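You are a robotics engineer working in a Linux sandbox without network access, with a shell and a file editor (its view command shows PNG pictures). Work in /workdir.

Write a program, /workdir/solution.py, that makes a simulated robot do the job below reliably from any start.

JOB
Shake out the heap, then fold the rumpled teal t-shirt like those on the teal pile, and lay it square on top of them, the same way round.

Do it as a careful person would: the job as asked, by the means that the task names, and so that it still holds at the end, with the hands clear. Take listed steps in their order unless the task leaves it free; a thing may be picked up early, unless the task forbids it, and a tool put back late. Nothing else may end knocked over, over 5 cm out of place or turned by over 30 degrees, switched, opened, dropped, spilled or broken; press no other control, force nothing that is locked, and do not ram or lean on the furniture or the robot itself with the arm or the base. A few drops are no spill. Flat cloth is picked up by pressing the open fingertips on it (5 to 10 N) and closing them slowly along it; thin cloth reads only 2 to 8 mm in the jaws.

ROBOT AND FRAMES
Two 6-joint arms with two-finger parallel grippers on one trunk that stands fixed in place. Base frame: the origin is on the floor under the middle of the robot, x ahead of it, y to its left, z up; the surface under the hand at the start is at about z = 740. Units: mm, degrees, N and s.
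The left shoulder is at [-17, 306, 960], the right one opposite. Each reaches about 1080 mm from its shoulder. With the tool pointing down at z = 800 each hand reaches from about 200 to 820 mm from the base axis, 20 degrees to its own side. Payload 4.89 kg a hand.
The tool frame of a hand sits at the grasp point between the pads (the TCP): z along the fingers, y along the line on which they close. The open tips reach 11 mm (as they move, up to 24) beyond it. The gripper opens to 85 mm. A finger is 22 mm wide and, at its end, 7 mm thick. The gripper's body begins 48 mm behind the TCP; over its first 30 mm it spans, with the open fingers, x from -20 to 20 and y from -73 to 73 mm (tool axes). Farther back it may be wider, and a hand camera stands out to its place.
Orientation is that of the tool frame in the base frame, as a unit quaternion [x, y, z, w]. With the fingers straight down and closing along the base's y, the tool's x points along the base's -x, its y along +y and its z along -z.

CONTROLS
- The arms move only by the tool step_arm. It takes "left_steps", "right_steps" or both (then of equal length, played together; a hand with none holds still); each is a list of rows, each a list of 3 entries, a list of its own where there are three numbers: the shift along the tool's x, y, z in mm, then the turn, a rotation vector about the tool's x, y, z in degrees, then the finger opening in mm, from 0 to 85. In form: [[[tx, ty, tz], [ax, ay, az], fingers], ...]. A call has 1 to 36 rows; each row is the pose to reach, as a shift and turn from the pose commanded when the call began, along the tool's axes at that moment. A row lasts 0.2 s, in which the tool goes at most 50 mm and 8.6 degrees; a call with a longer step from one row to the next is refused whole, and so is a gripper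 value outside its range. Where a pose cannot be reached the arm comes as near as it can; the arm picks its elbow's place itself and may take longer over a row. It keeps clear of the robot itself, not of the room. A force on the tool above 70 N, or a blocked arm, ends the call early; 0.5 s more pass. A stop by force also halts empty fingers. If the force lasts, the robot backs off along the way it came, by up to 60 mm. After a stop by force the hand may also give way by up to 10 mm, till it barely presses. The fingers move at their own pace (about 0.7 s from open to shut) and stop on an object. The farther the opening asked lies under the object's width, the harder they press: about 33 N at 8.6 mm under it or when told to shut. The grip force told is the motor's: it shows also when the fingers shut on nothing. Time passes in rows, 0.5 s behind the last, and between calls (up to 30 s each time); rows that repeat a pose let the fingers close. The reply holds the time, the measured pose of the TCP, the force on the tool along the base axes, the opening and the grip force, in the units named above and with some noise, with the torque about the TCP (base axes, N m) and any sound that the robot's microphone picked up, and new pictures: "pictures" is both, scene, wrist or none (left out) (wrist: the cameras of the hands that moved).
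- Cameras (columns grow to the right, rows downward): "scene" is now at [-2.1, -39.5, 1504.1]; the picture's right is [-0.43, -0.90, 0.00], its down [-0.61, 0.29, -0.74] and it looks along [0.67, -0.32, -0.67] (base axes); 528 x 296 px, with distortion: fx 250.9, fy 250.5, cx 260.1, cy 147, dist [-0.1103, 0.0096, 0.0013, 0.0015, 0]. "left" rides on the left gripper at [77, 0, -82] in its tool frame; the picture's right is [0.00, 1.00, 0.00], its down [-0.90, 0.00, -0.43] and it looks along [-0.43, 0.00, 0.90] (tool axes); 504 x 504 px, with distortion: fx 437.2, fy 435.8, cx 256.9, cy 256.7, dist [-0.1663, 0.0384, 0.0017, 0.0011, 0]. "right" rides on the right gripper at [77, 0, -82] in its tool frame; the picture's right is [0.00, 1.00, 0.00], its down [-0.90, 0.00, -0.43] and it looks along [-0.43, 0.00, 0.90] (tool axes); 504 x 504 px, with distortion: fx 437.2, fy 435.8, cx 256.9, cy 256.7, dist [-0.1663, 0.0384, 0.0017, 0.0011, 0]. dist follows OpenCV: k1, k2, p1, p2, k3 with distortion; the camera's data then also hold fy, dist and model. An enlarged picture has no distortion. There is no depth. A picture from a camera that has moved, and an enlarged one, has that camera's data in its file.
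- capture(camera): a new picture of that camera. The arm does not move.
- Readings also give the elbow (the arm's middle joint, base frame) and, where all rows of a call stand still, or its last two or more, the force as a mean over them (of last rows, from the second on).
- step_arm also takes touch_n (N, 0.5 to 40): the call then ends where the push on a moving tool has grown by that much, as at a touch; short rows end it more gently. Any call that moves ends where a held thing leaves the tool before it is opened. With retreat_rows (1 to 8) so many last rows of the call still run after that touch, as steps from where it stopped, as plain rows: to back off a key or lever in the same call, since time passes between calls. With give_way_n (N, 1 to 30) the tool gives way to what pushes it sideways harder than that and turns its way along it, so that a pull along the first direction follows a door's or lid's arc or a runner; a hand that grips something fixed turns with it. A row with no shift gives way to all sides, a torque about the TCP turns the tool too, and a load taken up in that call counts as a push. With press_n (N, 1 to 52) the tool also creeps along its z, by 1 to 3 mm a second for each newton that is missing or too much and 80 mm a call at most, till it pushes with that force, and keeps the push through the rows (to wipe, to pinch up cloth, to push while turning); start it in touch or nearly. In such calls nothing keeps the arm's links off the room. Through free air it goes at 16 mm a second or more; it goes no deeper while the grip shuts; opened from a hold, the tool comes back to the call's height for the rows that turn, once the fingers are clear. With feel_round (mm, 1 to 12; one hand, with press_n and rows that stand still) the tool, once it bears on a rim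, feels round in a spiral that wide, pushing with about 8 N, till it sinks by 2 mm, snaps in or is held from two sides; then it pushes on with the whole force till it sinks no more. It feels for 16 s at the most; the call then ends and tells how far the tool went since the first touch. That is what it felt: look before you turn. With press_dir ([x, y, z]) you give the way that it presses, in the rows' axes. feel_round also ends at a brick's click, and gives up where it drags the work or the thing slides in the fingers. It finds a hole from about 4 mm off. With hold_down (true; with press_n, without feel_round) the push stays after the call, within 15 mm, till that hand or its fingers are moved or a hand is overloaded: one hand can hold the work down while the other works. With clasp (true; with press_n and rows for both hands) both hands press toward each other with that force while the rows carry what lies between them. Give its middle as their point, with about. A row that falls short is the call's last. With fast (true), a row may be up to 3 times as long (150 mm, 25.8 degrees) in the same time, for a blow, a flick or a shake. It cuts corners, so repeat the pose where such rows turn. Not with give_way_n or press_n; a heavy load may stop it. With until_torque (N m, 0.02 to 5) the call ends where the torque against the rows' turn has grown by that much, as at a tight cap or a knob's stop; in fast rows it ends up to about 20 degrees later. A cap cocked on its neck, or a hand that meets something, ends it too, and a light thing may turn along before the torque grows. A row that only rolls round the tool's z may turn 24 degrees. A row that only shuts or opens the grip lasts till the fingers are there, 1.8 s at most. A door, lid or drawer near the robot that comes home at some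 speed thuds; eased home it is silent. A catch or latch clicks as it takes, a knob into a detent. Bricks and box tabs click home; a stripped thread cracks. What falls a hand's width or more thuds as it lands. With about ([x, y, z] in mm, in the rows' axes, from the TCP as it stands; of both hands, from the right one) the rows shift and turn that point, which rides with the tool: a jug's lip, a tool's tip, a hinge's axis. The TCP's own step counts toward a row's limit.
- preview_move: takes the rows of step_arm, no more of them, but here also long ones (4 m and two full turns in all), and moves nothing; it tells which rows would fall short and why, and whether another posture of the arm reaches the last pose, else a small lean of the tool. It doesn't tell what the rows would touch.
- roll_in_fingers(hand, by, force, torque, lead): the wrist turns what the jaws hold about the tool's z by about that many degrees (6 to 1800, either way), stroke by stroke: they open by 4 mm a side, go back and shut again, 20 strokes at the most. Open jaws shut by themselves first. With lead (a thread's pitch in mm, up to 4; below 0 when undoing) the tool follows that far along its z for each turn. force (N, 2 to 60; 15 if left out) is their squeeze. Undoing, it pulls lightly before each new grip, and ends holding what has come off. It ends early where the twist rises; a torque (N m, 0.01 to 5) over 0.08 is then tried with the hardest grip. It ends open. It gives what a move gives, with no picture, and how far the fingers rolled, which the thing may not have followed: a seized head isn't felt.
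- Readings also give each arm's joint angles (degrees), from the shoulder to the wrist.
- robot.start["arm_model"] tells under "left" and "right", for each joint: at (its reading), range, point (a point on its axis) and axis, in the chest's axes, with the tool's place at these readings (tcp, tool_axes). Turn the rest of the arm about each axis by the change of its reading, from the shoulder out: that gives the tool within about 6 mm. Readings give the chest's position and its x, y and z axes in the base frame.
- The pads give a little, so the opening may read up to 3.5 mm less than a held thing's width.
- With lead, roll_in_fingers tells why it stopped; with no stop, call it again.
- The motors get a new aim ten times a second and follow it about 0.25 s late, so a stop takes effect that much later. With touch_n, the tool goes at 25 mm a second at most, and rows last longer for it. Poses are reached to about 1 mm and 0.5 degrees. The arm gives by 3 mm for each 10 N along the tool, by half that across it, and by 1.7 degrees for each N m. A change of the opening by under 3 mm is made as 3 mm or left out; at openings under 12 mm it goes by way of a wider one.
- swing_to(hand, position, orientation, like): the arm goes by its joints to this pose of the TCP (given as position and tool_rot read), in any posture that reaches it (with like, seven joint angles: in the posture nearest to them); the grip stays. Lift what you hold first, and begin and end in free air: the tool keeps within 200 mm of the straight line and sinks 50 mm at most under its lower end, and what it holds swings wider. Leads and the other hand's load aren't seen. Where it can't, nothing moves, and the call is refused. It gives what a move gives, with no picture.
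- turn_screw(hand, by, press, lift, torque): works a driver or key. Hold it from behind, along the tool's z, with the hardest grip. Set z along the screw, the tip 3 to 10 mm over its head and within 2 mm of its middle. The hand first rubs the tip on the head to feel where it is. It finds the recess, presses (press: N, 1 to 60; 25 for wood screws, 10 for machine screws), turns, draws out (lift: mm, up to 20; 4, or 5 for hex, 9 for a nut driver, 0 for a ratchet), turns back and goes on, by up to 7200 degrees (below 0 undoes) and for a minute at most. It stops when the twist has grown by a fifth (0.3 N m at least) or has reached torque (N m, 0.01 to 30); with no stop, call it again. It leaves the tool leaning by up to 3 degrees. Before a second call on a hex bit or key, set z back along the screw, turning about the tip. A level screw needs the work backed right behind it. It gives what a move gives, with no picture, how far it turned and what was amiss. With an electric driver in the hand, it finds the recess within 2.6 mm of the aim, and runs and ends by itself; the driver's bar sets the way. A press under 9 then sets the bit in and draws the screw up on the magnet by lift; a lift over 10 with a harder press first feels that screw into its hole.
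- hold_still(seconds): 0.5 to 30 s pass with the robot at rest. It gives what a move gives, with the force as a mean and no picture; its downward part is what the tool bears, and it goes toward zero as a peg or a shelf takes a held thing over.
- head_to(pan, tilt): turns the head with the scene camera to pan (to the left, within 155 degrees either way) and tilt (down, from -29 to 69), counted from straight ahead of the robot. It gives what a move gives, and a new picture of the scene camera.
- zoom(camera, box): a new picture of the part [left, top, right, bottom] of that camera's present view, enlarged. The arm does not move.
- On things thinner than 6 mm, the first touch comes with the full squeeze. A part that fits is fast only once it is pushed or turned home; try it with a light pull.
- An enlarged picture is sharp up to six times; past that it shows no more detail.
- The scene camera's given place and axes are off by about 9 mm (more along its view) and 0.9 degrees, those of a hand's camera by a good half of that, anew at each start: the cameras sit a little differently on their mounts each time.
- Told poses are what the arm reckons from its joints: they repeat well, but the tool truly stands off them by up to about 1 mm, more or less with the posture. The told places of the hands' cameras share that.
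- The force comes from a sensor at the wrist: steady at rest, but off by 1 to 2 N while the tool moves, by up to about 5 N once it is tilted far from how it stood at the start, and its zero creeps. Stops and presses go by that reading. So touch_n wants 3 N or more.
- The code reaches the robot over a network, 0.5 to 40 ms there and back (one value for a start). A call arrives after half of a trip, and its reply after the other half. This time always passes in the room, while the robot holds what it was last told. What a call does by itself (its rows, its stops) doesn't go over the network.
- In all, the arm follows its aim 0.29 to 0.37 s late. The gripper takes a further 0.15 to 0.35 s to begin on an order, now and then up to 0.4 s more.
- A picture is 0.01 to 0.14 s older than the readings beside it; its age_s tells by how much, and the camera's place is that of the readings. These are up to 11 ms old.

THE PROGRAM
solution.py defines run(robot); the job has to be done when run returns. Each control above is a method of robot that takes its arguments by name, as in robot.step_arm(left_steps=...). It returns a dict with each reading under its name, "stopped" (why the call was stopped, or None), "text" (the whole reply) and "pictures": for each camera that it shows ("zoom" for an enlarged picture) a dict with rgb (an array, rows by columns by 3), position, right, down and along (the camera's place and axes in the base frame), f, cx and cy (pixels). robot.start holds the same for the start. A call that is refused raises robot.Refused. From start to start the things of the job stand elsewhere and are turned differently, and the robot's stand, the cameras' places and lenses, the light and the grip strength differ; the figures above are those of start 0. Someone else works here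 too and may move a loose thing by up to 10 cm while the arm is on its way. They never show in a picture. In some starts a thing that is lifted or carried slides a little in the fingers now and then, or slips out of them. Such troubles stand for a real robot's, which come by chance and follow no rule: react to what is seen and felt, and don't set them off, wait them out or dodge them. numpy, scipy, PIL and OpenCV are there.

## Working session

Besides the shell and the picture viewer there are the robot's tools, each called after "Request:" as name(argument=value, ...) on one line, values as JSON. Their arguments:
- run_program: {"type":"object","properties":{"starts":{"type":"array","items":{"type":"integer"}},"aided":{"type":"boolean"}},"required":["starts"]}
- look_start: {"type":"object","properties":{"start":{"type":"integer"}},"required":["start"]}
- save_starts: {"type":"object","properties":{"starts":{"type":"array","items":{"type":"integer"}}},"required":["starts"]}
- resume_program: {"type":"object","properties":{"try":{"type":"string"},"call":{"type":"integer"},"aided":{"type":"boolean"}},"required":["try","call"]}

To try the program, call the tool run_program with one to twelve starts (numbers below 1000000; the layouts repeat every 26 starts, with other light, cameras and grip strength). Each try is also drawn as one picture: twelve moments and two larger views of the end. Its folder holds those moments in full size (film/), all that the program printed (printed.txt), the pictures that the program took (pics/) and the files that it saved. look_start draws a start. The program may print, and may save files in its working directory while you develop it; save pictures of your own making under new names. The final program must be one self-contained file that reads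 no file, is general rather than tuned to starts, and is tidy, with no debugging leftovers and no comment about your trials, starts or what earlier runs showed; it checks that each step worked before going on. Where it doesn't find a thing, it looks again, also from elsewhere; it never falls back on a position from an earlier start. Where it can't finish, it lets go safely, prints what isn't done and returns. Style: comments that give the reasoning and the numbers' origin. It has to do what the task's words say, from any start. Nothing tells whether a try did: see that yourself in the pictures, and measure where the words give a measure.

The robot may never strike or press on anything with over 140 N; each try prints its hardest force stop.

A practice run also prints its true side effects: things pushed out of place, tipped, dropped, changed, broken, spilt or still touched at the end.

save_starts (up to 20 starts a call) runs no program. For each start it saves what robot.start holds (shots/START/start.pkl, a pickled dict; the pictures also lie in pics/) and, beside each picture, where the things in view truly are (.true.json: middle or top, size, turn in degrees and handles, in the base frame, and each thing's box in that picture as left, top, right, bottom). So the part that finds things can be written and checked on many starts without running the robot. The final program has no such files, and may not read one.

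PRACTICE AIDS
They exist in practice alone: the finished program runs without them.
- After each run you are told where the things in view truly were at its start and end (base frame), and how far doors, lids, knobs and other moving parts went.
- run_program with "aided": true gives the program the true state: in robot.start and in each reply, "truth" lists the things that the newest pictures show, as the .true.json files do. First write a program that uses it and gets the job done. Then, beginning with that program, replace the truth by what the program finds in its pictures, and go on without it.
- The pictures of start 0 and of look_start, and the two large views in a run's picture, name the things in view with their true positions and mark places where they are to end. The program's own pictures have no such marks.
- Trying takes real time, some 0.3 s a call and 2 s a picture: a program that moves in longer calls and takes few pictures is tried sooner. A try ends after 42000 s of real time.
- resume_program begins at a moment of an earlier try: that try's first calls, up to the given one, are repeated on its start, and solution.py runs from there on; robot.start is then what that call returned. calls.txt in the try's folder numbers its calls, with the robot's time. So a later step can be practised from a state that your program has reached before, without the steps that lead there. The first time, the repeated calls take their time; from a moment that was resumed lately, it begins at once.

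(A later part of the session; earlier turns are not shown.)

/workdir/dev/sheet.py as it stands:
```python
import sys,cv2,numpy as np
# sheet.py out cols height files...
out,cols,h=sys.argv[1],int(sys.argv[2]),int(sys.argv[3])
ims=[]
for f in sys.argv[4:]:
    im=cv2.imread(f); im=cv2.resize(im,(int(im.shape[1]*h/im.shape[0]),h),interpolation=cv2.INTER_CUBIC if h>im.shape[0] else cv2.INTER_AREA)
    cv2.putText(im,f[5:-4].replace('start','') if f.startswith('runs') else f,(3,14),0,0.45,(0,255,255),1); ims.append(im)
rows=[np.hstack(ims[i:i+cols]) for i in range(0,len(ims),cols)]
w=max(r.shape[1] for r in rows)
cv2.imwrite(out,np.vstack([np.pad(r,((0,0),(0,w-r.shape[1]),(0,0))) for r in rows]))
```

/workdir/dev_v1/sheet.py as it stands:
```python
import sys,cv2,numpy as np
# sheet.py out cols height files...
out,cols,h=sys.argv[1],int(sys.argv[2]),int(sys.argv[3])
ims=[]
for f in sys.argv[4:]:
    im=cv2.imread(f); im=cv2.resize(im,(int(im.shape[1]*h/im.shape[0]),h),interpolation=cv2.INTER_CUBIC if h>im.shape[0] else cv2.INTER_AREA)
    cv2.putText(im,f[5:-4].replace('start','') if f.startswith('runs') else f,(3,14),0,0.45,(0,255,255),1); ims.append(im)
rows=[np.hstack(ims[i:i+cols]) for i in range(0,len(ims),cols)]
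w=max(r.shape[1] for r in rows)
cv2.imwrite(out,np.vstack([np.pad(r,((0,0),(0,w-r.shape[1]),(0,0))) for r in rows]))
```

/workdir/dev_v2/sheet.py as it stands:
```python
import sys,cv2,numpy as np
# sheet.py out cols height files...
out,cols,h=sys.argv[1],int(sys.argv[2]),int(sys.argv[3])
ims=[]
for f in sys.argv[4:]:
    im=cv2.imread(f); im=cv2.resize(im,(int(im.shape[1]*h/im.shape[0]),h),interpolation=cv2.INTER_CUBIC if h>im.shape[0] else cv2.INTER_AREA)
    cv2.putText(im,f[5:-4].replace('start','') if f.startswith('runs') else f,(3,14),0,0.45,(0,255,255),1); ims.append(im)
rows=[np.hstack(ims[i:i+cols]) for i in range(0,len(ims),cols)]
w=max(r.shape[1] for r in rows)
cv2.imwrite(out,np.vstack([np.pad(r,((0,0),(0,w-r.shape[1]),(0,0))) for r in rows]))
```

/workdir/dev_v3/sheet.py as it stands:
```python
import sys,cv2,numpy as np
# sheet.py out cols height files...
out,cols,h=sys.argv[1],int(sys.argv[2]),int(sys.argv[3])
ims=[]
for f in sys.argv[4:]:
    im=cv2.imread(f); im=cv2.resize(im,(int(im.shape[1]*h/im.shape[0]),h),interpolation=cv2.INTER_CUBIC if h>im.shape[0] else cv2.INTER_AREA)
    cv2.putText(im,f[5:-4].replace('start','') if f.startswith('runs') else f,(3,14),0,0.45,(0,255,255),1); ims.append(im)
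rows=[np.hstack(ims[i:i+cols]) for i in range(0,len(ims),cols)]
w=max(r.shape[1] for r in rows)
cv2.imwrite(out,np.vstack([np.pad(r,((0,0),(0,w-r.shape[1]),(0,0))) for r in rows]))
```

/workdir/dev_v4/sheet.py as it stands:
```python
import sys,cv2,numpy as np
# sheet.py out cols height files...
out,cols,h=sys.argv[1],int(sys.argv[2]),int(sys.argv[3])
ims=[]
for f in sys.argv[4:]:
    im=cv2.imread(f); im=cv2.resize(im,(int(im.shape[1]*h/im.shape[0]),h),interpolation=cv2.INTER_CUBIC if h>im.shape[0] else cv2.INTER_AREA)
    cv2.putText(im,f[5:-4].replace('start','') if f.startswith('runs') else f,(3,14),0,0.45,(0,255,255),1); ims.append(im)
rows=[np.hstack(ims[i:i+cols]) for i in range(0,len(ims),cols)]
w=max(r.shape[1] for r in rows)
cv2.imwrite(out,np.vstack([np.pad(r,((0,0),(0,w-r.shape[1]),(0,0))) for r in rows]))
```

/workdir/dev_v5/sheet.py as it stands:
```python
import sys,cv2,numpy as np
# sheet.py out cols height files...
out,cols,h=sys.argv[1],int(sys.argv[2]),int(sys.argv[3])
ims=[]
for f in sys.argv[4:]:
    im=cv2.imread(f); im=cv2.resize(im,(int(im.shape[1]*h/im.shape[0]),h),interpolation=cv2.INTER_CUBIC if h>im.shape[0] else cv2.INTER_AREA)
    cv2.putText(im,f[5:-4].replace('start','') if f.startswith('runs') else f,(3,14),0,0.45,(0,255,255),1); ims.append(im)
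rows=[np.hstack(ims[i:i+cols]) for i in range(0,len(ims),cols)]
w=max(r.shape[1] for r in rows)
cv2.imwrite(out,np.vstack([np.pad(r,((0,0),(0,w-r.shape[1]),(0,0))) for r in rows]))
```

Request:
run_program(starts=[131,132,133,135,136,141,144,145,146,148,150,151], aided=true)

```text
start 131: the program ran to its end; ended at 164 s after 60 calls; force stops 0; side effects: none; picture: runs/022_start131/film.png
truly, at the start (base frame, mm): teal t-shirt middle [669.0, -367.0, 772.0], its own corners (two of the hem, then the upper outer ends) [[590.0, -372.0, 741.0], [662.0, -363.0, 741.0], [719.0, -465.0, 741.0], [613.0, -290.0, 741.0]], the middle of its top edge [753.0, -389.0, 745.0], 21% lying open; folded teal t-shirt middle [423.0, -274.0, 777.0], turned -110.0 degrees; folded teal t-shirt middle [418.0, -279.0, 756.0], turned -113.0 degrees; shirt board middle [420.0, -278.0, 743.0], turned -111.0 degrees
truly, at the end (base frame, mm): teal t-shirt middle [414.0, -274.0, 802.0], its own corners (two of the hem, then the upper outer ends) [[521.0, -270.0, 794.0], [487.0, -337.0, 801.0], [467.0, -236.0, 810.0], [428.0, -287.0, 806.0]], the middle of its top edge [522.0, -310.0, 797.0], 26% lying open; folded teal t-shirt middle [423.0, -274.0, 777.0], turned -110.0 degrees; folded teal t-shirt middle [418.0, -279.0, 756.0], turned -113.0 degrees; shirt board middle [420.0, -278.0, 743.0], turned -111.0 degrees

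start 132: the program ran to its end; ended at 162 s after 59 calls; force stops 0; side effects: none; picture: runs/022_start132/film.png
truly, at the start (base frame, mm): teal t-shirt middle [672.0, -384.0, 772.0], its own corners (two of the hem, then the upper outer ends) [[593.0, -375.0, 741.0], [666.0, -380.0, 741.0], [703.0, -490.0, 741.0], [631.0, -299.0, 741.0]], the middle of its top edge [750.0, -422.0, 745.0], 21% lying open; folded teal t-shirt middle [413.0, -309.0, 777.0], turned -83.0 degrees; folded teal t-shirt middle [415.0, -313.0, 756.0], turned -86.0 degrees; shirt board middle [412.0, -314.0, 743.0], turned -85.0 degrees
truly, at the end (base frame, mm): teal t-shirt middle [399.0, -308.0, 802.0], its own corners (two of the hem, then the upper outer ends) [[487.0, -252.0, 796.0], [494.0, -328.0, 804.0], [430.0, -270.0, 812.0], [402.0, -245.0, 809.0]], the middle of its top edge [513.0, -299.0, 789.0], 27% lying open; folded teal t-shirt middle [413.0, -309.0, 777.0], turned -83.0 degrees; folded teal t-shirt middle [415.0, -313.0, 756.0], turned -86.0 degrees; shirt board middle [412.0, -314.0, 743.0], turned -85.0 degrees

start 133: the program ran to its end; ended at 159 s after 59 calls; force stops 0; side effects: none; picture: runs/022_start133/film.png
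truly, at the start (base frame, mm): teal t-shirt middle [696.0, -459.0, 772.0], its own corners (two of the hem, then the upper outer ends) [[621.0, -433.0, 741.0], [691.0, -453.0, 741.0], [705.0, -569.0, 741.0], [674.0, -367.0, 741.0]], the middle of its top edge [765.0, -511.0, 745.0], 21% lying open; folded teal t-shirt middle [427.0, -343.0, 777.0], turned -87.0 degrees; folded teal t-shirt middle [428.0, -350.0, 756.0], turned -90.0 degrees; shirt board middle [426.0, -348.0, 743.0], turned -88.0 degrees
truly, at the end (base frame, mm): teal t-shirt middle [419.0, -348.0, 802.0], its own corners (two of the hem, then the upper outer ends) [[514.0, -317.0, 798.0], [516.0, -385.0, 801.0], [459.0, -304.0, 801.0], [426.0, -353.0, 800.0]], the middle of its top edge [527.0, -331.0, 797.0], 26% lying open; folded teal t-shirt middle [427.0, -343.0, 777.0], turned -87.0 degrees; folded teal t-shirt middle [428.0, -350.0, 756.0], turned -90.0 degrees; shirt board middle [426.0, -348.0, 743.0], turned -88.0 degrees

start 135: the program ran to its end; ended at 161 s after 60 calls; force stops 0; side effects: none; picture: runs/022_start135/film.png
truly, at the start (base frame, mm): teal t-shirt middle [709.0, -354.0, 772.0], its own corners (two of the hem, then the upper outer ends) [[635.0, -382.0, 741.0], [702.0, -353.0, 741.0], [785.0, -434.0, 741.0], [634.0, -297.0, 741.0]], the middle of its top edge [796.0, -351.0, 745.0], 20% lying open; folded teal t-shirt middle [417.0, -354.0, 777.0], turned -100.0 degrees; folded teal t-shirt middle [414.0, -366.0, 756.0], turned -103.0 degrees; shirt board middle [415.0, -358.0, 743.0], turned -101.0 degrees
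truly, at the end (base frame, mm): teal t-shirt middle [405.0, -354.0, 801.0], its own corners (two of the hem, then the upper outer ends) [[515.0, -319.0, 794.0], [483.0, -411.0, 799.0], [445.0, -385.0, 802.0], [416.0, -369.0, 795.0]], the middle of its top edge [515.0, -374.0, 789.0], 27% lying open; folded teal t-shirt middle [417.0, -354.0, 777.0], turned -100.0 degrees; folded teal t-shirt middle [414.0, -366.0, 756.0], turned -103.0 degrees; shirt board middle [415.0, -358.0, 743.0], turned -101.0 degrees

start 136: the program ran to its end; ended at 253 s after 79 calls; force stops 0; side effects: camp tee is still touched; picture: runs/022_start136/film.png
truly, at the start (base frame, mm): teal t-shirt middle [724.0, -357.0, 772.0], its own corners (two of the hem, then the upper outer ends) [[645.0, -345.0, 741.0], [718.0, -352.0, 741.0], [752.0, -463.0, 741.0], [686.0, -270.0, 741.0]], the middle of its top edge [801.0, -396.0, 745.0], 21% lying open; folded teal t-shirt middle [417.0, -271.0, 777.0], turned -68.0 degrees; folded teal t-shirt middle [420.0, -278.0, 756.0], turned -71.0 degrees; shirt board middle [418.0, -276.0, 743.0], turned -70.0 degrees
truly, at the end (base frame, mm): teal t-shirt middle [650.0, 99.0, 747.0], its own corners (two of the hem, then the upper outer ends) [[880.0, 224.0, 750.0], [617.0, 317.0, 752.0], [559.0, 86.0, 747.0], [760.0, -24.0, 749.0]], the middle of its top edge [598.0, -31.0, 742.0], 68% lying open; folded teal t-shirt middle [417.0, -271.0, 777.0], turned -68.0 degrees; shirt board middle [418.0, -276.0, 743.0], turned -70.0 degrees; folded teal t-shirt middle [420.0, -278.0, 756.0], turned -71.0 degrees

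start 141: the program ran to its end; ended at 162 s after 59 calls; force stops 0; side effects: none; picture: runs/022_start141/film.png
truly, at the start (base frame, mm): teal t-shirt middle [732.0, -434.0, 772.0], its own corners (two of the hem, then the upper outer ends) [[653.0, -427.0, 741.0], [726.0, -430.0, 741.0], [767.0, -539.0, 741.0], [689.0, -350.0, 741.0]], the middle of its top edge [812.0, -469.0, 745.0], 21% lying open; folded teal t-shirt middle [436.0, -293.0, 777.0], turned -84.0 degrees; folded teal t-shirt middle [438.0, -298.0, 756.0], turned -87.0 degrees; shirt board middle [435.0, -298.0, 743.0], turned -86.0 degrees
truly, at the end (base frame, mm): teal t-shirt middle [424.0, -295.0, 803.0], its own corners (two of the hem, then the upper outer ends) [[524.0, -257.0, 793.0], [526.0, -321.0, 796.0], [444.0, -241.0, 804.0], [446.0, -330.0, 807.0]], the middle of its top edge [533.0, -275.0, 790.0], 25% lying open; folded teal t-shirt middle [436.0, -293.0, 777.0], turned -84.0 degrees; folded teal t-shirt middle [438.0, -298.0, 756.0], turned -87.0 degrees; shirt board middle [435.0, -298.0, 743.0], turned -86.0 degrees

start 144: the program ran to its end; ended at 163 s after 60 calls; force stops 0; side effects: none; picture: runs/022_start144/film.png
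truly, at the start (base frame, mm): teal t-shirt middle [653.0, -448.0, 772.0], its own corners (two of the hem, then the upper outer ends) [[573.0, -447.0, 741.0], [646.0, -444.0, 741.0], [695.0, -550.0, 741.0], [603.0, -367.0, 741.0]], the middle of its top edge [735.0, -477.0, 745.0], 20% lying open; folded teal t-shirt middle [397.0, -297.0, 777.0], turned -83.0 degrees; folded teal t-shirt middle [399.0, -301.0, 756.0], turned -85.0 degrees; shirt board middle [396.0, -302.0, 743.0], turned -84.0 degrees
truly, at the end (base frame, mm): teal t-shirt middle [388.0, -301.0, 801.0], its own corners (two of the hem, then the upper outer ends) [[478.0, -281.0, 798.0], [462.0, -313.0, 793.0], [423.0, -246.0, 807.0], [425.0, -337.0, 806.0]], the middle of its top edge [501.0, -285.0, 795.0], 26% lying open; folded teal t-shirt middle [397.0, -297.0, 777.0], turned -83.0 degrees; folded teal t-shirt middle [399.0, -301.0, 756.0], turned -85.0 degrees; shirt board middle [396.0, -302.0, 743.0], turned -84.0 degrees

start 145: the program ran to its end; ended at 153 s after 59 calls; force stops 0; side effects: none; picture: runs/022_start145/film.png
truly, at the start (base frame, mm): teal t-shirt middle [754.0, -437.0, 772.0], its own corners (two of the hem, then the upper outer ends) [[675.0, -429.0, 741.0], [748.0, -433.0, 741.0], [787.0, -543.0, 741.0], [713.0, -353.0, 741.0]], the middle of its top edge [833.0, -474.0, 745.0], 20% lying open; folded teal t-shirt middle [401.0, -288.0, 777.0], turned -86.0 degrees; folded teal t-shirt middle [403.0, -294.0, 756.0], turned -89.0 degrees; shirt board middle [400.0, -293.0, 743.0], turned -88.0 degrees
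truly, at the end (base frame, mm): teal t-shirt middle [391.0, -291.0, 801.0], its own corners (two of the hem, then the upper outer ends) [[494.0, -252.0, 795.0], [485.0, -320.0, 798.0], [414.0, -236.0, 801.0], [406.0, -328.0, 801.0]], the middle of its top edge [504.0, -278.0, 793.0], 26% lying open; folded teal t-shirt middle [401.0, -288.0, 777.0], turned -86.0 degrees; folded teal t-shirt middle [403.0, -294.0, 756.0], turned -89.0 degrees; shirt board middle [400.0, -293.0, 743.0], turned -88.0 degrees

start 146: the program ran to its end; ended at 173 s after 61 calls; force stops 0; side effects: none; picture: runs/022_start146/film.png
truly, at the start (base frame, mm): teal t-shirt middle [700.0, -473.0, 772.0], its own corners (two of the hem, then the upper outer ends) [[622.0, -489.0, 741.0], [692.0, -471.0, 741.0], [763.0, -564.0, 741.0], [634.0, -405.0, 741.0]], the middle of its top edge [786.0, -484.0, 745.0], 21% lying open; folded teal t-shirt middle [406.0, -270.0, 777.0], turned -85.0 degrees; folded teal t-shirt middle [408.0, -276.0, 756.0], turned -88.0 degrees; shirt board middle [405.0, -275.0, 743.0], turned -86.0 degrees
truly, at the end (base frame, mm): teal t-shirt middle [400.0, -268.0, 807.0], its own corners (two of the hem, then the upper outer ends) [[498.0, -233.0, 789.0], [475.0, -276.0, 790.0], [451.0, -278.0, 819.0], [439.0, -275.0, 812.0]], the middle of its top edge [522.0, -261.0, 790.0], 26% lying open; folded teal t-shirt middle [406.0, -270.0, 777.0], turned -85.0 degrees; folded teal t-shirt middle [408.0, -276.0, 756.0], turned -88.0 degrees; shirt board middle [405.0, -275.0, 743.0], turned -86.0 degrees

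start 148: the program ran to its end; ended at 163 s after 60 calls; force stops 0; side effects: none; picture: runs/022_start148/film.png
truly, at the start (base frame, mm): teal t-shirt middle [739.0, -353.0, 772.0], its own corners (two of the hem, then the upper outer ends) [[665.0, -325.0, 741.0], [735.0, -347.0, 741.0], [745.0, -463.0, 741.0], [721.0, -260.0, 741.0]], the middle of its top edge [807.0, -408.0, 745.0], 21% lying open; folded teal t-shirt middle [401.0, -341.0, 777.0], turned -105.0 degrees; folded teal t-shirt middle [397.0, -349.0, 756.0], turned -108.0 degrees; shirt board middle [399.0, -345.0, 743.0], turned -107.0 degrees
truly, at the end (base frame, mm): teal t-shirt middle [386.0, -335.0, 802.0], its own corners (two of the hem, then the upper outer ends) [[500.0, -309.0, 792.0], [468.0, -374.0, 802.0], [425.0, -337.0, 806.0], [401.0, -293.0, 804.0]], the middle of its top edge [491.0, -371.0, 789.0], 27% lying open; folded teal t-shirt middle [401.0, -341.0, 777.0], turned -105.0 degrees; folded teal t-shirt middle [397.0, -349.0, 756.0], turned -108.0 degrees; shirt board middle [399.0, -345.0, 743.0], turned -107.0 degrees

start 150: the program ran to its end; ended at 158 s after 59 calls; force stops 0; side effects: none; picture: runs/022_start150/film.png
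truly, at the start (base frame, mm): teal t-shirt middle [685.0, -469.0, 772.0], its own corners (two of the hem, then the upper outer ends) [[608.0, -449.0, 741.0], [679.0, -464.0, 741.0], [702.0, -578.0, 741.0], [656.0, -379.0, 741.0]], the middle of its top edge [758.0, -516.0, 745.0], 20% lying open; folded teal t-shirt middle [425.0, -297.0, 777.0], turned -105.0 degrees; folded teal t-shirt middle [421.0, -306.0, 756.0], turned -108.0 degrees; shirt board middle [422.0, -302.0, 743.0], turned -106.0 degrees
truly, at the end (base frame, mm): teal t-shirt middle [410.0, -300.0, 803.0], its own corners (two of the hem, then the upper outer ends) [[522.0, -277.0, 792.0], [491.0, -361.0, 801.0], [442.0, -262.0, 810.0], [422.0, -315.0, 795.0]], the middle of its top edge [515.0, -337.0, 790.0], 27% lying open; folded teal t-shirt middle [425.0, -297.0, 777.0], turned -105.0 degrees; folded teal t-shirt middle [421.0, -306.0, 756.0], turned -108.0 degrees; shirt board middle [422.0, -302.0, 743.0], turned -106.0 degrees

start 151: the program ran to its end; ended at 170 s after 61 calls; force stops 0; side effects: none; picture: runs/022_start151/film.png
truly, at the start (base frame, mm): teal t-shirt middle [694.0, -348.0, 772.0], its own corners (two of the hem, then the upper outer ends) [[617.0, -328.0, 741.0], [688.0, -343.0, 741.0], [710.0, -457.0, 741.0], [665.0, -258.0, 741.0]], the middle of its top edge [767.0, -396.0, 745.0], 20% lying open; folded teal t-shirt middle [411.0, -257.0, 777.0], turned -73.0 degrees; folded teal t-shirt middle [413.0, -261.0, 756.0], turned -75.0 degrees; shirt board middle [411.0, -262.0, 743.0], turned -74.0 degrees
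truly, at the end (base frame, mm): teal t-shirt middle [401.0, -265.0, 801.0], its own corners (two of the hem, then the upper outer ends) [[479.0, -186.0, 794.0], [503.0, -274.0, 798.0], [442.0, -236.0, 807.0], [449.0, -249.0, 793.0]], the middle of its top edge [504.0, -241.0, 789.0], 28% lying open; folded teal t-shirt middle [411.0, -257.0, 777.0], turned -73.0 degrees; folded teal t-shirt middle [413.0, -261.0, 756.0], turned -75.0 degrees; shirt board middle [411.0, -262.0, 743.0], turned -74.0 degrees
```

```bash
cd /workdir && python3 dev/widen.py runs/022_*; python3 dev/judge.py runs/022_* | cut -c1-230; for k in 136 146 151; do echo == $k; grep -v '^ *$' runs/022_start$k/printed.txt | sed '/solution.py/,$d' | grep -vE '^    truth|shift|piles|^\[survey|^pile' | cut -c1-150; done
```

```text
022 131 yaw -20 strip [192. 173. 168. 165.] sh L/R from collar  77  91 ->  90  91 collar   7-> -3 edges L  87 R  94 far 181 near 171 o6.8 g18 o7.3 g22
022 132 yaw   7 strip [200. 174. 171. 168.] sh L/R from collar  82  89 ->  95  91 collar   3-> -5 edges L  91 R  96 far 186 near 175 o8.1 g18 o6.8 g21
022 133 yaw   3 strip [192. 176. 176. 176.] sh L/R from collar  85  94 ->  95  84 collar   4->-10 edges L  85 R  94 far 179 near 171 o7.2 g26 o8.0 g17
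022 135 yaw -10 strip [182. 166. 167. 169.] sh L/R from collar  85  85 ->  99  94 collar  -1-> -3 edges L  96 R  97 far 193 near 168 o7.6 g13 o7.9 g14
022 141 yaw   6 strip [181. 163. 165. 162.] sh L/R from collar  76  89 ->  79  96 collar   5->  9 edges L  88 R  87 far 175 near 168 o6.8 g30 o6.8 g25
022 144 yaw   7 strip [169. 166. 168. 173.] sh L/R from collar  82  94 ->  88  89 collar   2-> -4 edges L  84 R  93 far 177 near 160 o6.0 g34 o7.3 g21
022 145 yaw   4 strip [190. 177. 170. 170.] sh L/R from collar  81  91 ->  87  97 collar   4->  1 edges L  87 R  96 far 184 near 167 o7.3 g21 o7.7 g14
022 146 yaw   5 strip [172. 165. 176. 176.] sh L/R from collar  93  87 -> 110  80 collar -10->-10 edges L 100 R  90 far 190 near 168 o3.1 g40 o4.1 g40
022 148 yaw -15 strip [185. 175. 174. 175.] sh L/R from collar  87  90 -> 105  88 collar  -0-> -6 edges L 100 R  94 far 193 near 174 o8.5 g15 o7.5 g18
022 150 yaw -15 strip [195. 181. 173. 173.] sh L/R from collar  90  90 ->  99  87 collar  -4->-14 edges L  85 R 101 far 186 near 178 o6.5 g28 o6.7 g28
022 151 yaw  17 strip [190. 174. 170. 173.] sh L/R from collar  86  89 -> 112  97 collar  -0->-15 edges L  97 R 112 far 209 near 171 o6.5 g25 o7.5 g14
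131 FL [106.  72.] FR [105. -82.] NL [-103.   78.] NR [-104.  -90.] w 154/168 neck [105.   0.] top 827 | strip [192. 183. 173. 165. 168. 165.] neck 7 collar 7 print 8 | stack [169. 167. 173. 178. 180.] [181. 228.] 0.90
132 FL [102.  74.] FR [ 95. -91.] NL [-110.   78.] NR [-110.  -89.] w 165/167 neck [100.  -2.] top 824 | strip [200. 184. 174. 171. 171. 168.] neck 5 collar 3 print 4 | stack [173. 172. 179. 184. 186.] [186. 229.] 0.90
133 FL [90. 84.] FR [ 98. -80.] NL [-107.   77.] NR [-105.  -91.] w 165/167 neck [100.   7.] top 830 | strip [192. 182. 176. 174. 176. 176.] neck 1 collar 4 print 5 | stack [170. 168. 176. 177. 176.] [179. 226.] 0.91
135 FL [93. 85.] FR [ 97. -83.] NL [-106.   79.] NR [-115.  -79.] w 169/158 neck [100.  -3.] top 825 | strip [182. 173. 166. 163. 167. 169.] neck -1 collar -1 print 3 | stack [166. 173. 181. 193. 189.] [193. 224.] 0.88
136 not on pile
141 FL [97. 86.] FR [ 97. -80.] NL [-103.   81.] NR [-103.  -86.] w 166/167 neck [98.  8.] top 829 | strip [181. 171. 163. 161. 165. 162.] neck 6 collar 5 print 4 | stack [166. 162. 168. 173. 170.] [175. 221.] 0.90
144 FL [97. 80.] FR [ 95. -90.] NL [-109.   76.] NR [-105.  -83.] w 170/159 neck [105.  -1.] top 821 | strip [169. 167. 166. 163. 168. 173.] neck -3 collar 2 print 8 | stack [159. 163. 171. 174. 177.] [177. 228.] 0.90
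145 FL [100.  83.] FR [ 99. -85.] NL [-103.   80.] NR [-103.  -86.] w 168/166 neck [103.   3.] top 823 | strip [190. 182. 177. 171. 170. 170.] neck 3 collar 4 print 5 | stack [165. 168. 174. 181. 183.] [184. 228.] 0.90
146 FL [ 76. 101.] FR [ 94. -86.] NL [-98.  82.] NR [-102.  -77.] w 186/159 neck [116.  -1.] top 839 | strip [172. 170. 165. 165. 176. 176.] neck -12 collar -10 print 3 | stack [165. 169. 179. 189. 187.] [191. 230.] 0.86
148 FL [ 75. 102.] FR [ 94. -94.] NL [-110.   80.] NR [-110.  -91.] w 196/171 neck [95. -6.] top 827 | strip [185. 179. 175. 171. 174. 175.] neck 1 collar -0 print 0 | stack [168. 173. 179. 190. 193.] [193. 226.] 0.87
150 FL [84. 88.] FR [ 85. -97.] NL [-107.   78.] NR [-108.  -93.] w 185/171 neck [ 97. -15.] top 827 | strip [195. 189. 181. 175. 173. 173.] neck -5 collar -4 print 11 | stack [176. 172. 178. 182. 186.] [186. 225.] 0.90
151 FL [ 76. 102.] FR [  82. -106.] NL [-106.   81.] NR [-105.  -87.] w 208/168 neck [ 94. -12.] top 829 | strip [190. 183. 174. 170. 170. 173.] neck 1 collar -0 print 2 | stack [167. 179. 194. 201. 203.] [204. 219.] 0.87
== 136
layout 6 {'cap': 250, 'noredo': True}
>> find_shirt t 19.1
>> shake_out t 25.9
[pinched] real 245 t 40 L z765.8 F2.2 o2.4 g44 R z766.7 F6.7 o1.9 g44
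>> shake_and_lay t 51.0
    spread False 317.8 [579.6 177.3] -30.1 L [152. 283. 149.  68. -21.   0.] R [132. 186. 110.  61. 101.   0.] hem True
>> lay_out t 61.2
[pinched] real 611 t 73 L z766.6 F7.1 o6.0 g8 R z766.8 F6.3 o4.3 g9
    spread True 435.1 [287.3 122.7] 0.0 L [150. 158. 160. 201. 198. 174.] R [153. 159. 156. 184. 226. 178.] hem True
>> fold_side t 90.2 1
[pinched] real 910 t 101 L z766.4 F7.5 o2.9 g10 R z766.7 F7.1 o4.1 g10
    spread True 435.9 [293.1 143.5] -1.0 L [79. 82. 80. 77. 80. 85.] R [152. 159. 157. 200. 234. 176.] hem False
>> fold_side t 113.4 -1
[pinched] real 1132 t 124 L z766.4 F6.1 o3.6 g15 R z767.7 F5.6 o2.9 g6
    spread True 434.2 [296.4 128.9] -1.0 L [86. 96. 94. 87. 84. 84.] R [85. 78. 69. 73. 82. 85.] hem False
>> shake_by_collar t 135.2
[pinched] real 1576 t 162 L z767.8 F6.1 o2.4 g18 R z768.5 F6.1 o1.9 g15
>> shake_and_lay t 165.4
    spread True 434.3 [309.1 107.4] 2.0 L [159. 158. 157. 141. 127. 116.] R [108. 119. 106. 159. 144. 122.] hem False
>> shake_out t 177.7
[pinched] real 1722 t 188 L z766.0 F10.7 o2.4 g14 R z766.7 F3.4 o2.9 g43
>> shake_and_lay t 194.8
    spread False 319.6 [635.4  39.5] 56.5 L [145. 205.  88.  70.  53.   0.] R [184. 142.  82.  35.  -8.   0.] hem False
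>> shake_out t 206.5
[pinched] real 1914 t 221 L z766.0 F1.1 o3.1 g34 R z767.0 F5.9 o2.4 g45
>> shake_and_lay t 228.3
    spread False 391.7 [474.6  96.1] 11.4 L [ 50. 113. 180. 122.  79.  77.] R [124. 148. 219. 210.  80.  15.] hem False
>> shake_out t 239.8
[pinched] real 2148 t 253 L z767.7 F6.0 o3.1 g13 R z768.0 F5.6 o2.9 g44
Traceback (most recent call last):
== 146
layout 16 {'cap': 250, 'noredo': True}
>> find_shirt t 19.4
>> shake_out t 25.5
[pinched] real 244 t 40 L z766.0 F7.4 o2.4 g40 R z767.2 F2.3 o2.4 g25
>> shake_and_lay t 52.0
    spread False 309.0 [522.4 120.5] -5.8 L [ 143.  157.  219.  205. -172.    0.] R [148. 173. 151. 184. 202.   0.] hem True
>> lay_out t 63.7
[pinched] real 610 t 76 L z766.4 F4.3 o5.3 g4 R z766.5 F5.0 o7.2 g4
    spread True 434.1 [285.8 102.9] -0.5 L [153. 158. 159. 198. 198. 162.] R [157. 158. 159. 165. 184. 187.] hem True
>> fold_side t 93.1 1
[pinched] real 880 t 104 L z766.6 F6.0 o2.9 g6 R z766.0 F6.0 o3.6 g12
    spread True 431.0 [292.  114.8] -1.0 L [81. 81. 85. 82. 86. 88.] R [148. 158. 158. 165. 187. 179.] hem False
>> fold_side t 115.8 -1
[pinched] real 1096 t 127 L z765.9 F5.9 o3.6 g11 R z767.5 F5.8 o2.4 g9
    spread True 429.7 [297.4  77.5] 2.4 L [108. 109. 107. 102.  97.  93.] R [63. 60. 58. 65. 79. 84.] hem False
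>> put_on_pile t 138.0
[pinched] real 1392 t 154 L z767.6 F1.1 o3.1 g40 R z767.1 F4.8 o4.1 g40
[stack 8] real 1545 t 168 L z1023.8 F-0.1 o24.5 g0 R z1129.6 F0.4 o24.0 g0
    excess [ 0.  -8.5  4.6  4.8] overhang 2.5 collar [113.   -9.7] print 3254
inspect None
>> put_down t 167.7 True
RESULT None
[end] real 1549 t 173 L z1073.9 F-0.3 o85.2 g0 R z1123.1 F0.1 o85.2 g0
== 151
layout 21 {'cap': 250, 'noredo': True}
>> find_shirt t 18.9
>> shake_out t 25.0
[pinched] real 183 t 36 L z765.4 F5.8 o2.3 g34 R z766.7 F6.2 o3.1 g15
>> shake_and_lay t 46.3
    spread False 311.5 [551.9  66.7] 22.2 L [116. 185. 131.  93. 137.   0.] R [135. 171. 252.  89. -28.   0.] hem True
>> lay_out t 56.5
[pinched] real 591 t 68 L z766.3 F5.4 o3.1 g33 R z766.5 F6.2 o6.5 g6
    spread True 435.1 [287.8 126. ] -1.3 L [153. 156. 159. 195. 194. 165.] R [161. 158. 156. 183. 178. 169.] hem True
>> fold_side t 85.9 1
[pinched] real 875 t 97 L z766.3 F11.3 o3.1 g11 R z766.1 F4.4 o3.1 g33
    spread True 435.7 [289.  134.5] 0.4 L [88. 84. 80. 78. 79. 84.] R [158. 158. 158. 188. 186. 173.] hem False
>> fold_side t 108.6 -1
[pinched] real 1101 t 120 L z766.2 F5.2 o3.6 g10 R z766.3 F5.8 o3.6 g6
    spread True 432.5 [285.4 103.2] 3.4 L [96. 95. 91. 87. 85. 86.] R [94. 89. 84. 83. 86. 88.] hem False
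>> put_on_pile t 130.9
[pinched] real 1380 t 144 L z769.1 F5.8 o6.5 g25 R z768.6 F5.9 o7.5 g14
[stack 8] real 1550 t 158 L z1022.7 F0.1 o23.9 g0 R z1130.8 F-0.7 o24.4 g0
    excess [-2.6 13.2 -5.6  1.7] overhang 6.2 collar [107.3 -13.2] print 3056
>> square_up t 157.9
[stack 9] real 1562 t 164 L z1023.0 F0.5 o23.9 g0 R z1131.2 F-1.0 o24.4 g0
    excess [-2.5  8.6 -5.5  1.5] overhang 6.2 collar [107.2 -12.7] print 3033
inspect None
>> put_down t 164.1 True
RESULT None
[end] real 1566 t 170 L z1073.3 F0.2 o84.8 g0 R z1122.7 F0.1 o84.8 g0
```

```bash
cd /workdir && python3 dev/sheet.py view/a.png 6 330 $(for d in runs/022_*; do [ -f $d/top08.png ] && ls $d/top*.png | tail -1; done); python3 dev/sheet.py view/b.png 5 330 runs/022_start136/top*.png
```

```text
(no output)
```

View /workdir/view/a.png

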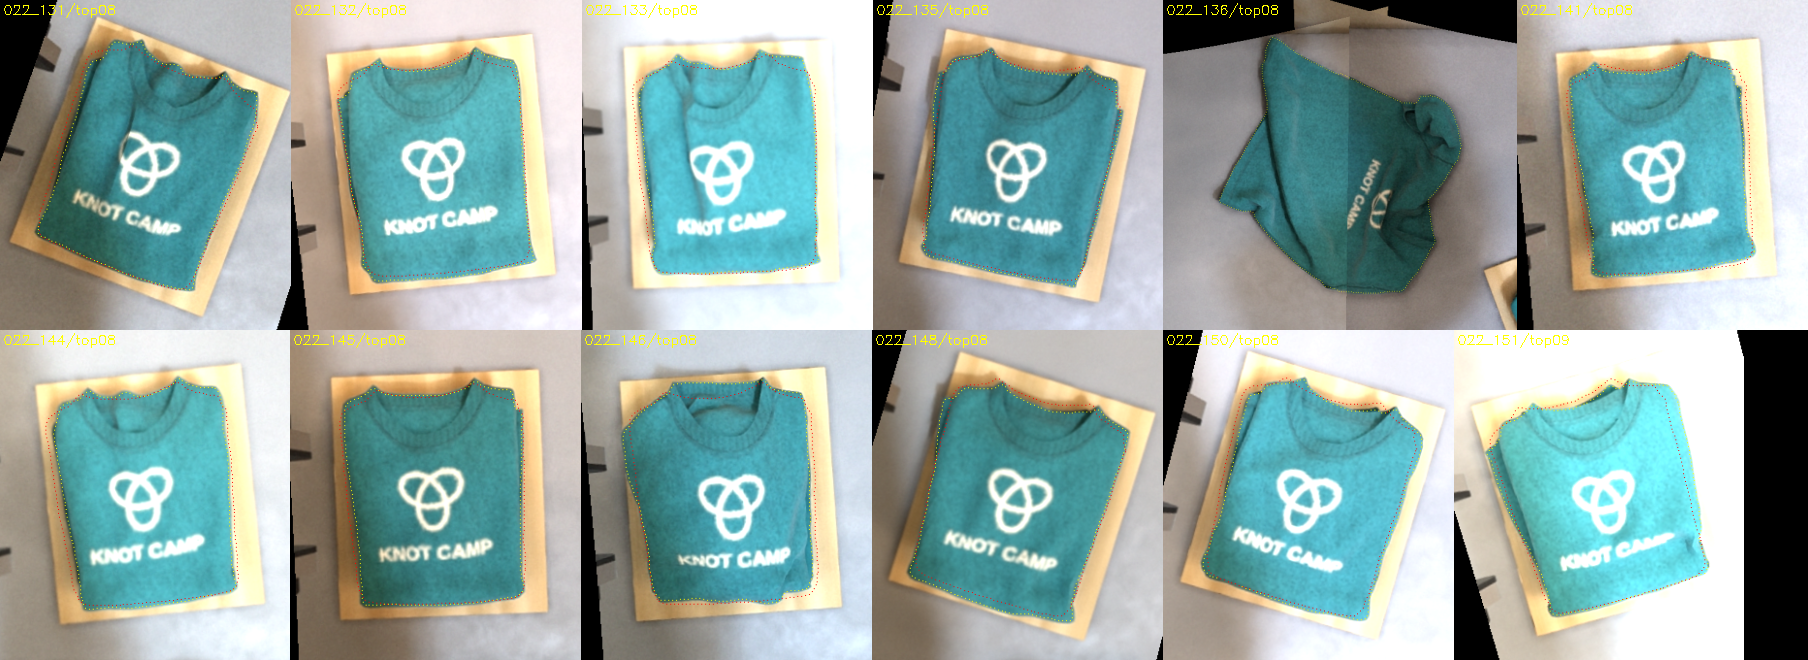

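View /workdir/view/b.png

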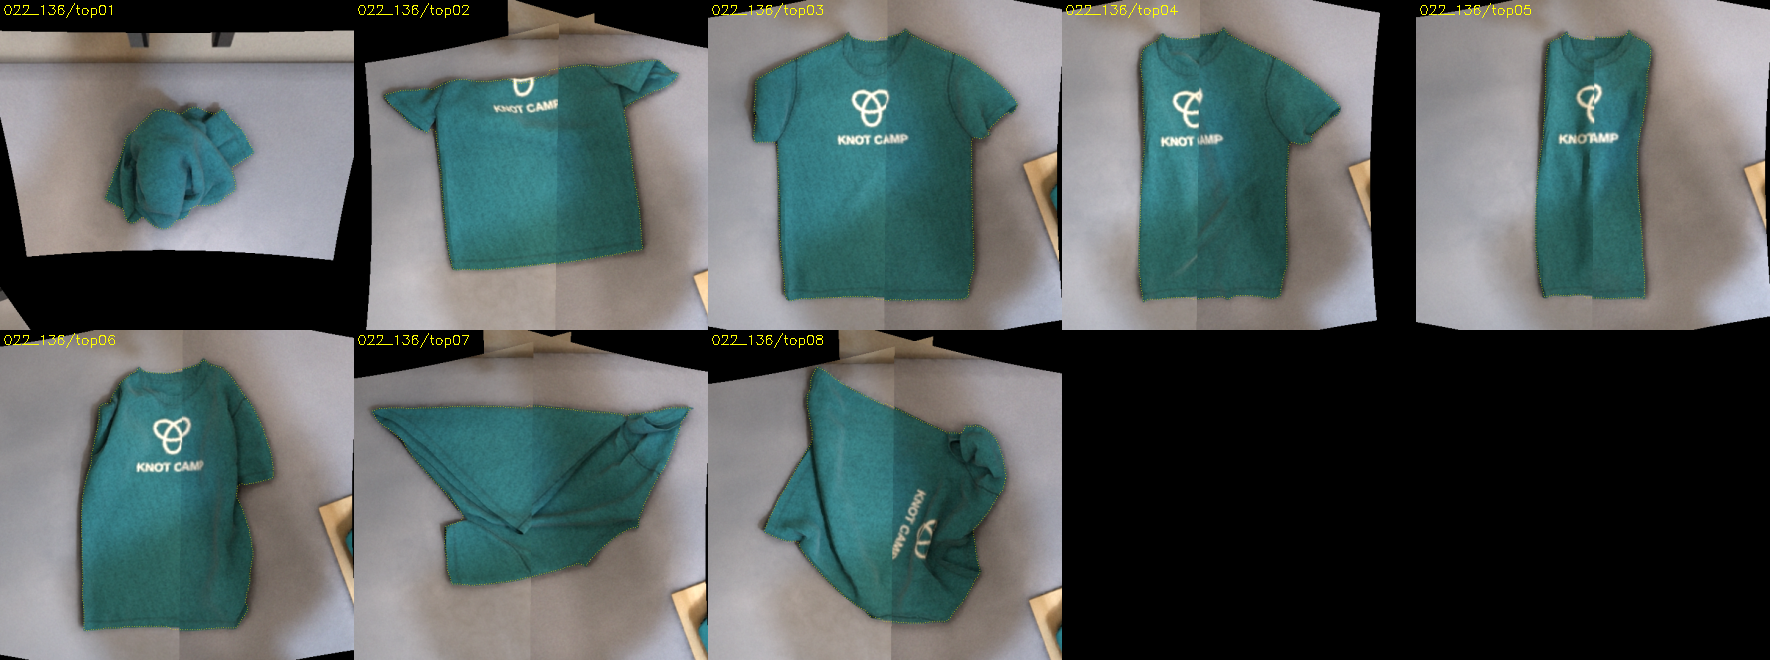

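```bash
cd /workdir && cat > dev/strips.py <<'EOF'
import sys,cv2,numpy as np
out=sys.argv[1]; rows=[]
for name in sys.argv[2].split(','):
    ims=[]
    for d in sys.argv[3:]:
        im=cv2.imread(f'{d}/{name}.png')
        w=im.shape[1]; half=125 if name=='top05' else 175
        im=im[40:-40,w//2-half:w//2+half]
        g=cv2.cvtColor(im,cv2.COLOR_BGR2GRAY).astype(float); m=np.median(g[100:-100,half-50:half+50])
        g=np.clip((g/m-1)*330+128,0,255).astype(np.uint8); g=cv2.cvtColor(g,cv2.COLOR_GRAY2BGR)
        cv2.putText(g,d[5:].replace('start',''),(3,14),0,0.5,(0,0,255),1); ims.append(g)
    n=8 if name=='top05' else 6
    rows+=[np.hstack(ims[i:i+n]) for i in range(0,len(ims),n)]
w=max(r.shape[1] for r in rows)
cv2.imwrite(out,np.vstack([np.pad(r,((0,0),(0,w-r.shape[1]),(0,0))) for r in rows]))
EOF
python3 dev/strips.py view/a.png top05 runs/022_* runs/021_*; for d in runs/021_* runs/022_*; do echo $d $(grep -A0 'spread True' $d/printed.txt | sed -n '2,3p' | sed 's/.*L \[/L [/; s/hem.*//' | tr -d '.' | tr '\n' '|'); done
```

```text
runs/021_start104 --|L [85 87 88 84 87 91] R [157 159 158 184 196 168] |
runs/021_start108 --|L [89 90 89 86 91 94] R [156 158 160 210 248 181] |
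runs/021_start111 --|L [91 92 94 91 97 98] R [155 158 158 189 181 163] |
runs/021_start112 --|L [97 96 98 93 92 92] R [158 159 157 175 199 180] |
runs/021_start113 --|L [88 86 90 90 94 96] R [160 158 159 213 249 179] |
runs/021_start114 --|L [96 93 92 92 97 97] R [145 158 161 210 234 175] |
runs/021_start116 --|L [93 90 89 86 90 92] R [155 158 159 209 238 173] |
runs/021_start117 --|L [84 84 85 85 89 88] R [160 158 157 207 247 182] |
runs/021_start121 --|L [104 98 95 93 94 92] R [148 158 160 160 183 184] |
runs/021_start123 --|L [90 87 88 87 90 93] R [158 157 160 210 244 181] |
runs/021_start126 --|L [105 98 92 90 92 94] R [150 158 160 214 248 177] |
runs/021_start129 --|L [ 91 88 93 95 96 101] R [152 159 157 195 202 167] |
runs/022_start131 --|L [94 92 88 85 84 85] R [160 158 158 165 183 186] |
runs/022_start132 --|L [93 92 87 80 79 79] R [161 160 155 157 172 173] |
runs/022_start133 --|L [86 82 81 81 82 84] R [156 159 159 188 198 171] |
runs/022_start135 --|L [87 82 82 83 84 88] R [148 159 157 195 245 178] |
runs/022_start136 --|L [79 82 80 77 80 85] R [152 159 157 200 234 176] |
runs/022_start141 --|L [80 80 80 78 80 82] R [161 159 156 197 215 176] |
runs/022_start144 --|L [82 80 81 82 85 86] R [155 158 160 188 199 172] |
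runs/022_start145 --|L [87 83 81 80 81 83] R [145 159 160 193 208 168] |
runs/022_start146 --|L [81 81 85 82 86 88] R [148 158 158 165 187 179] |
runs/022_start148 --|L [89 87 85 84 86 88] R [160 159 156 161 179 182] |
runs/022_start150 --|L [88 85 86 86 87 86] R [158 157 161 159 169 163] |
runs/022_start151 --|L [88 84 80 78 79 84] R [158 158 158 188 186 173] |
```

View /workdir/view/a.png

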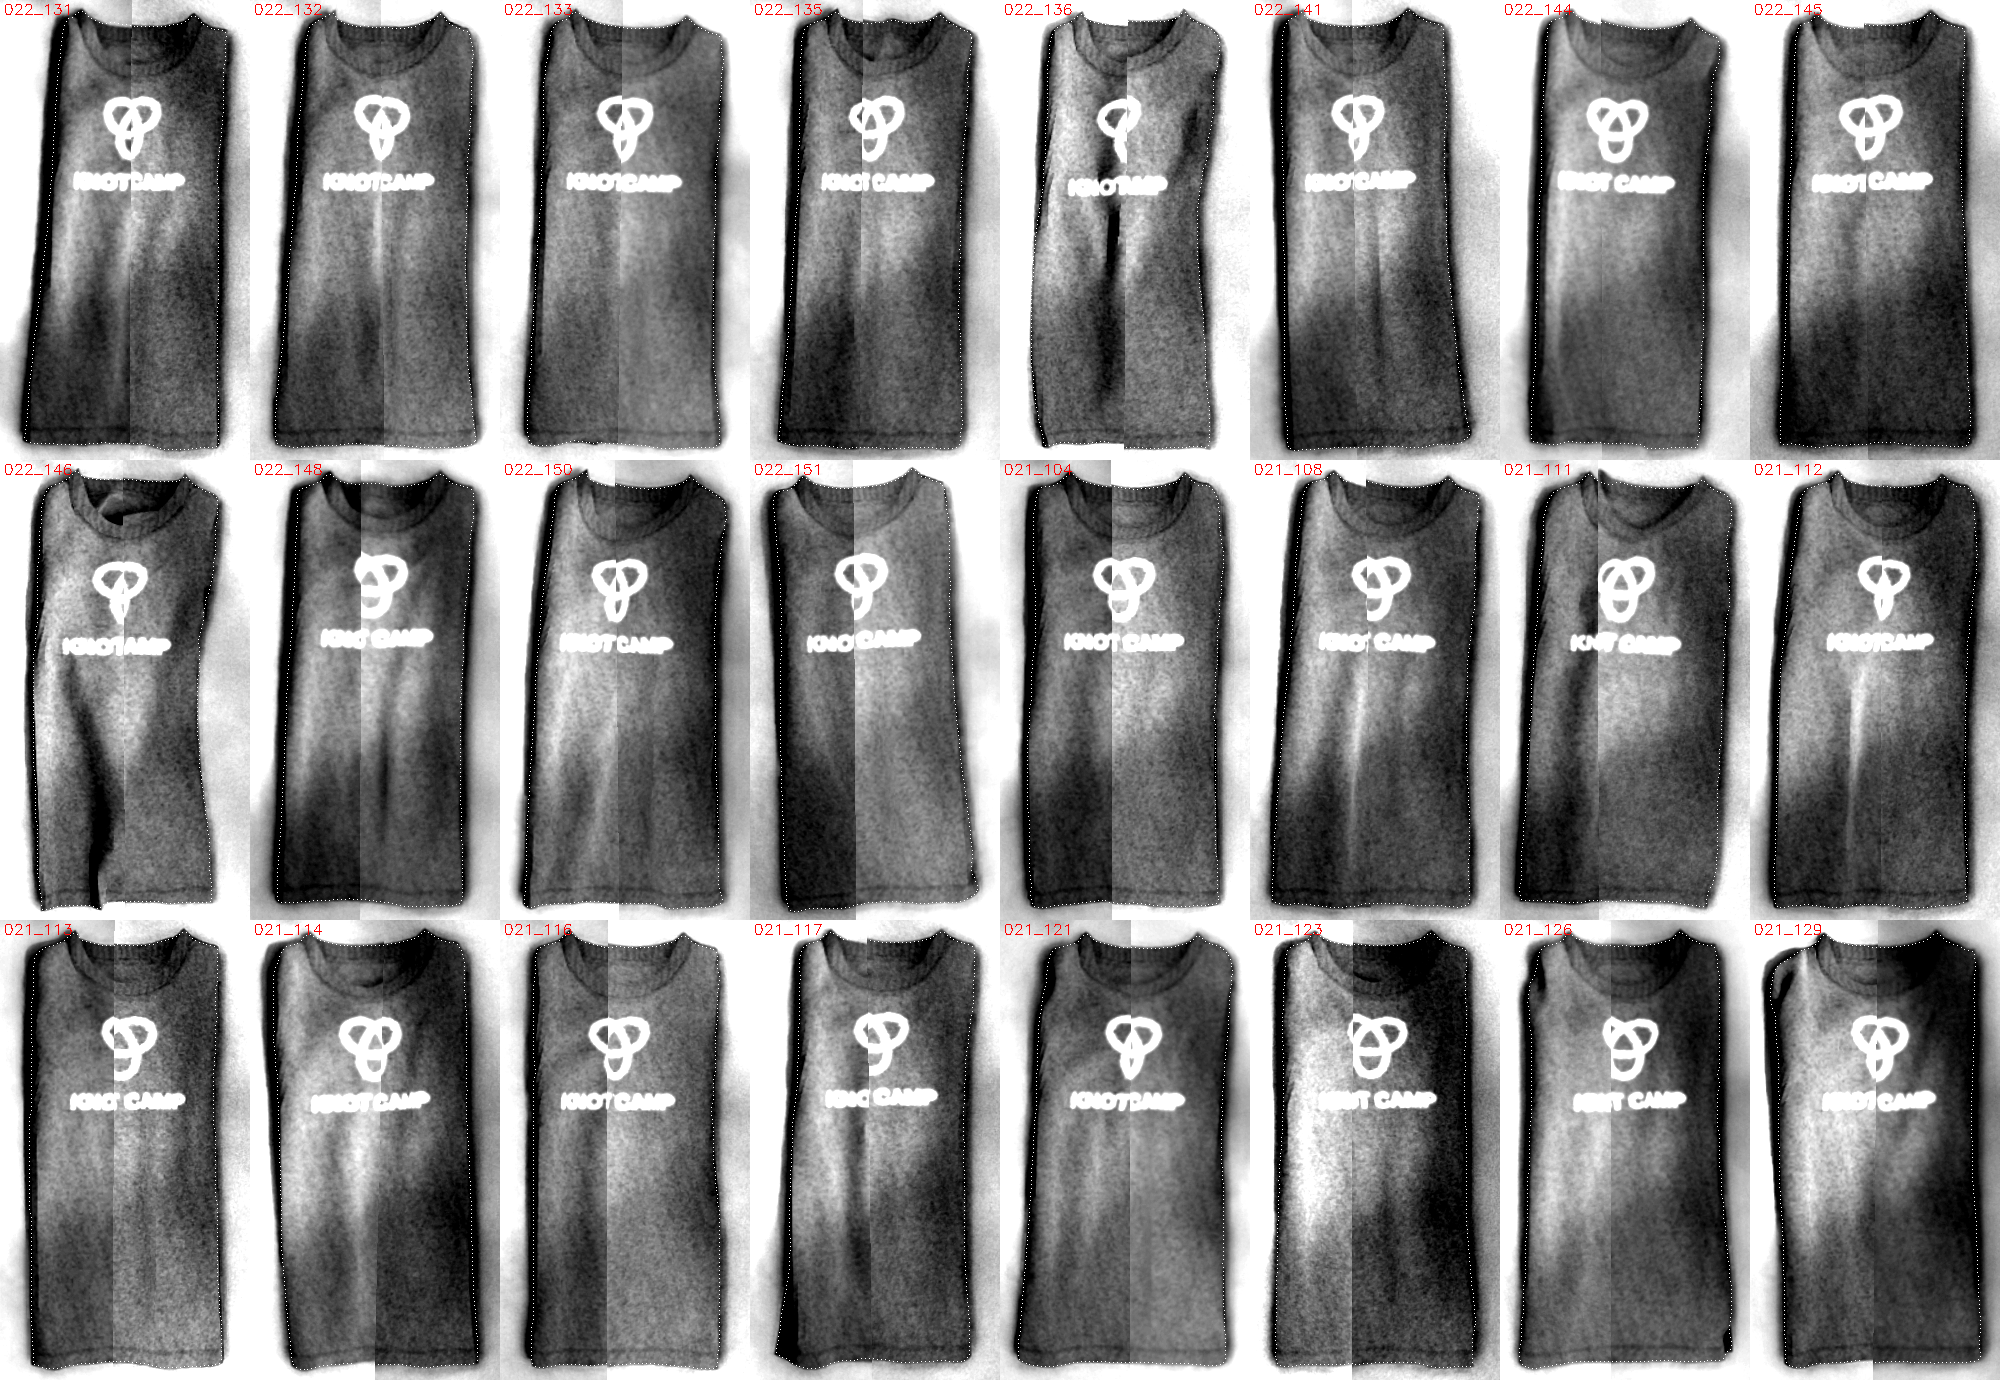

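```bash
cd /workdir && python3 dev/sheet.py view/b.png 4 300 $(for k in 131 133 132 145 146 151 144 148; do echo runs/022_start$k/side06.png; done) $(for k in 131 133 132 145 146 151 144 148; do ls runs/022_start$k/side*.png | tail -1; done); ls runs | cut -c1-3 | uniq -c | tr '\n' ' '; python3 - <<'EOF'
import glob,re,cv2,numpy as np
ims=[]
for d in sorted(glob.glob('/workdir/runs/01[3-9]_*')+glob.glob('/workdir/runs/02[12]_*')):
    try: m=re.search(r'\[stack (\d+)\]',open(d+'/printed.txt').read())
    except: continue
    if not m: continue
    im=cv2.imread(d+'/top%02d.png'%int(m.group(1)))
    if im is None: continue
    g=cv2.cvtColor(im,cv2.COLOR_BGR2GRAY).astype(float); mm=np.median(g[100:-100,100:-100])
    g=np.clip((g/mm-1)*300+128,0,255).astype(np.uint8); g=cv2.cvtColor(g[25:-25,20:-20],cv2.COLOR_GRAY2BGR)
    g=cv2.resize(g,None,fx=.76,fy=.76,interpolation=cv2.INTER_AREA)
    cv2.putText(g,d.split('/')[-1].replace('start',''),(3,14),0,0.5,(0,0,255),1); ims.append(g)
n=10
rows=[np.hstack(ims[i:i+n]) for i in range(0,len(ims),n)]
w=max(r.shape[1] for r in rows)
cv2.imwrite('/workdir/view/a.png',np.vstack([np.pad(r,((0,0),(0,w-r.shape[1]),(0,0))) for r in rows])); print(len(ims))
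EOF
```

```text
      1 004       1 005       2 006       6 007       1 008      12 009      12 010      12 011       1 012      12 013      12 014      12 015      12 016      12 017      12 018      12 019       6 020      12 021      12 022 Traceback (most recent call last):
  File "<stdin>", line 14, in <module>
    return _nx.concatenate(arrs, 1, dtype=dtype, casting=casting)
           ~~~~~~~~~~~~~~~^^^^^^^^^^^^^^^^^^^^^^^^^^^^^^^^^^^^^^^
ValueError: all the input array dimensions except for the concatenation axis must match exactly, but along dimension 0, the array at index 0 has size 220 and the array at index 7 has size 221
```

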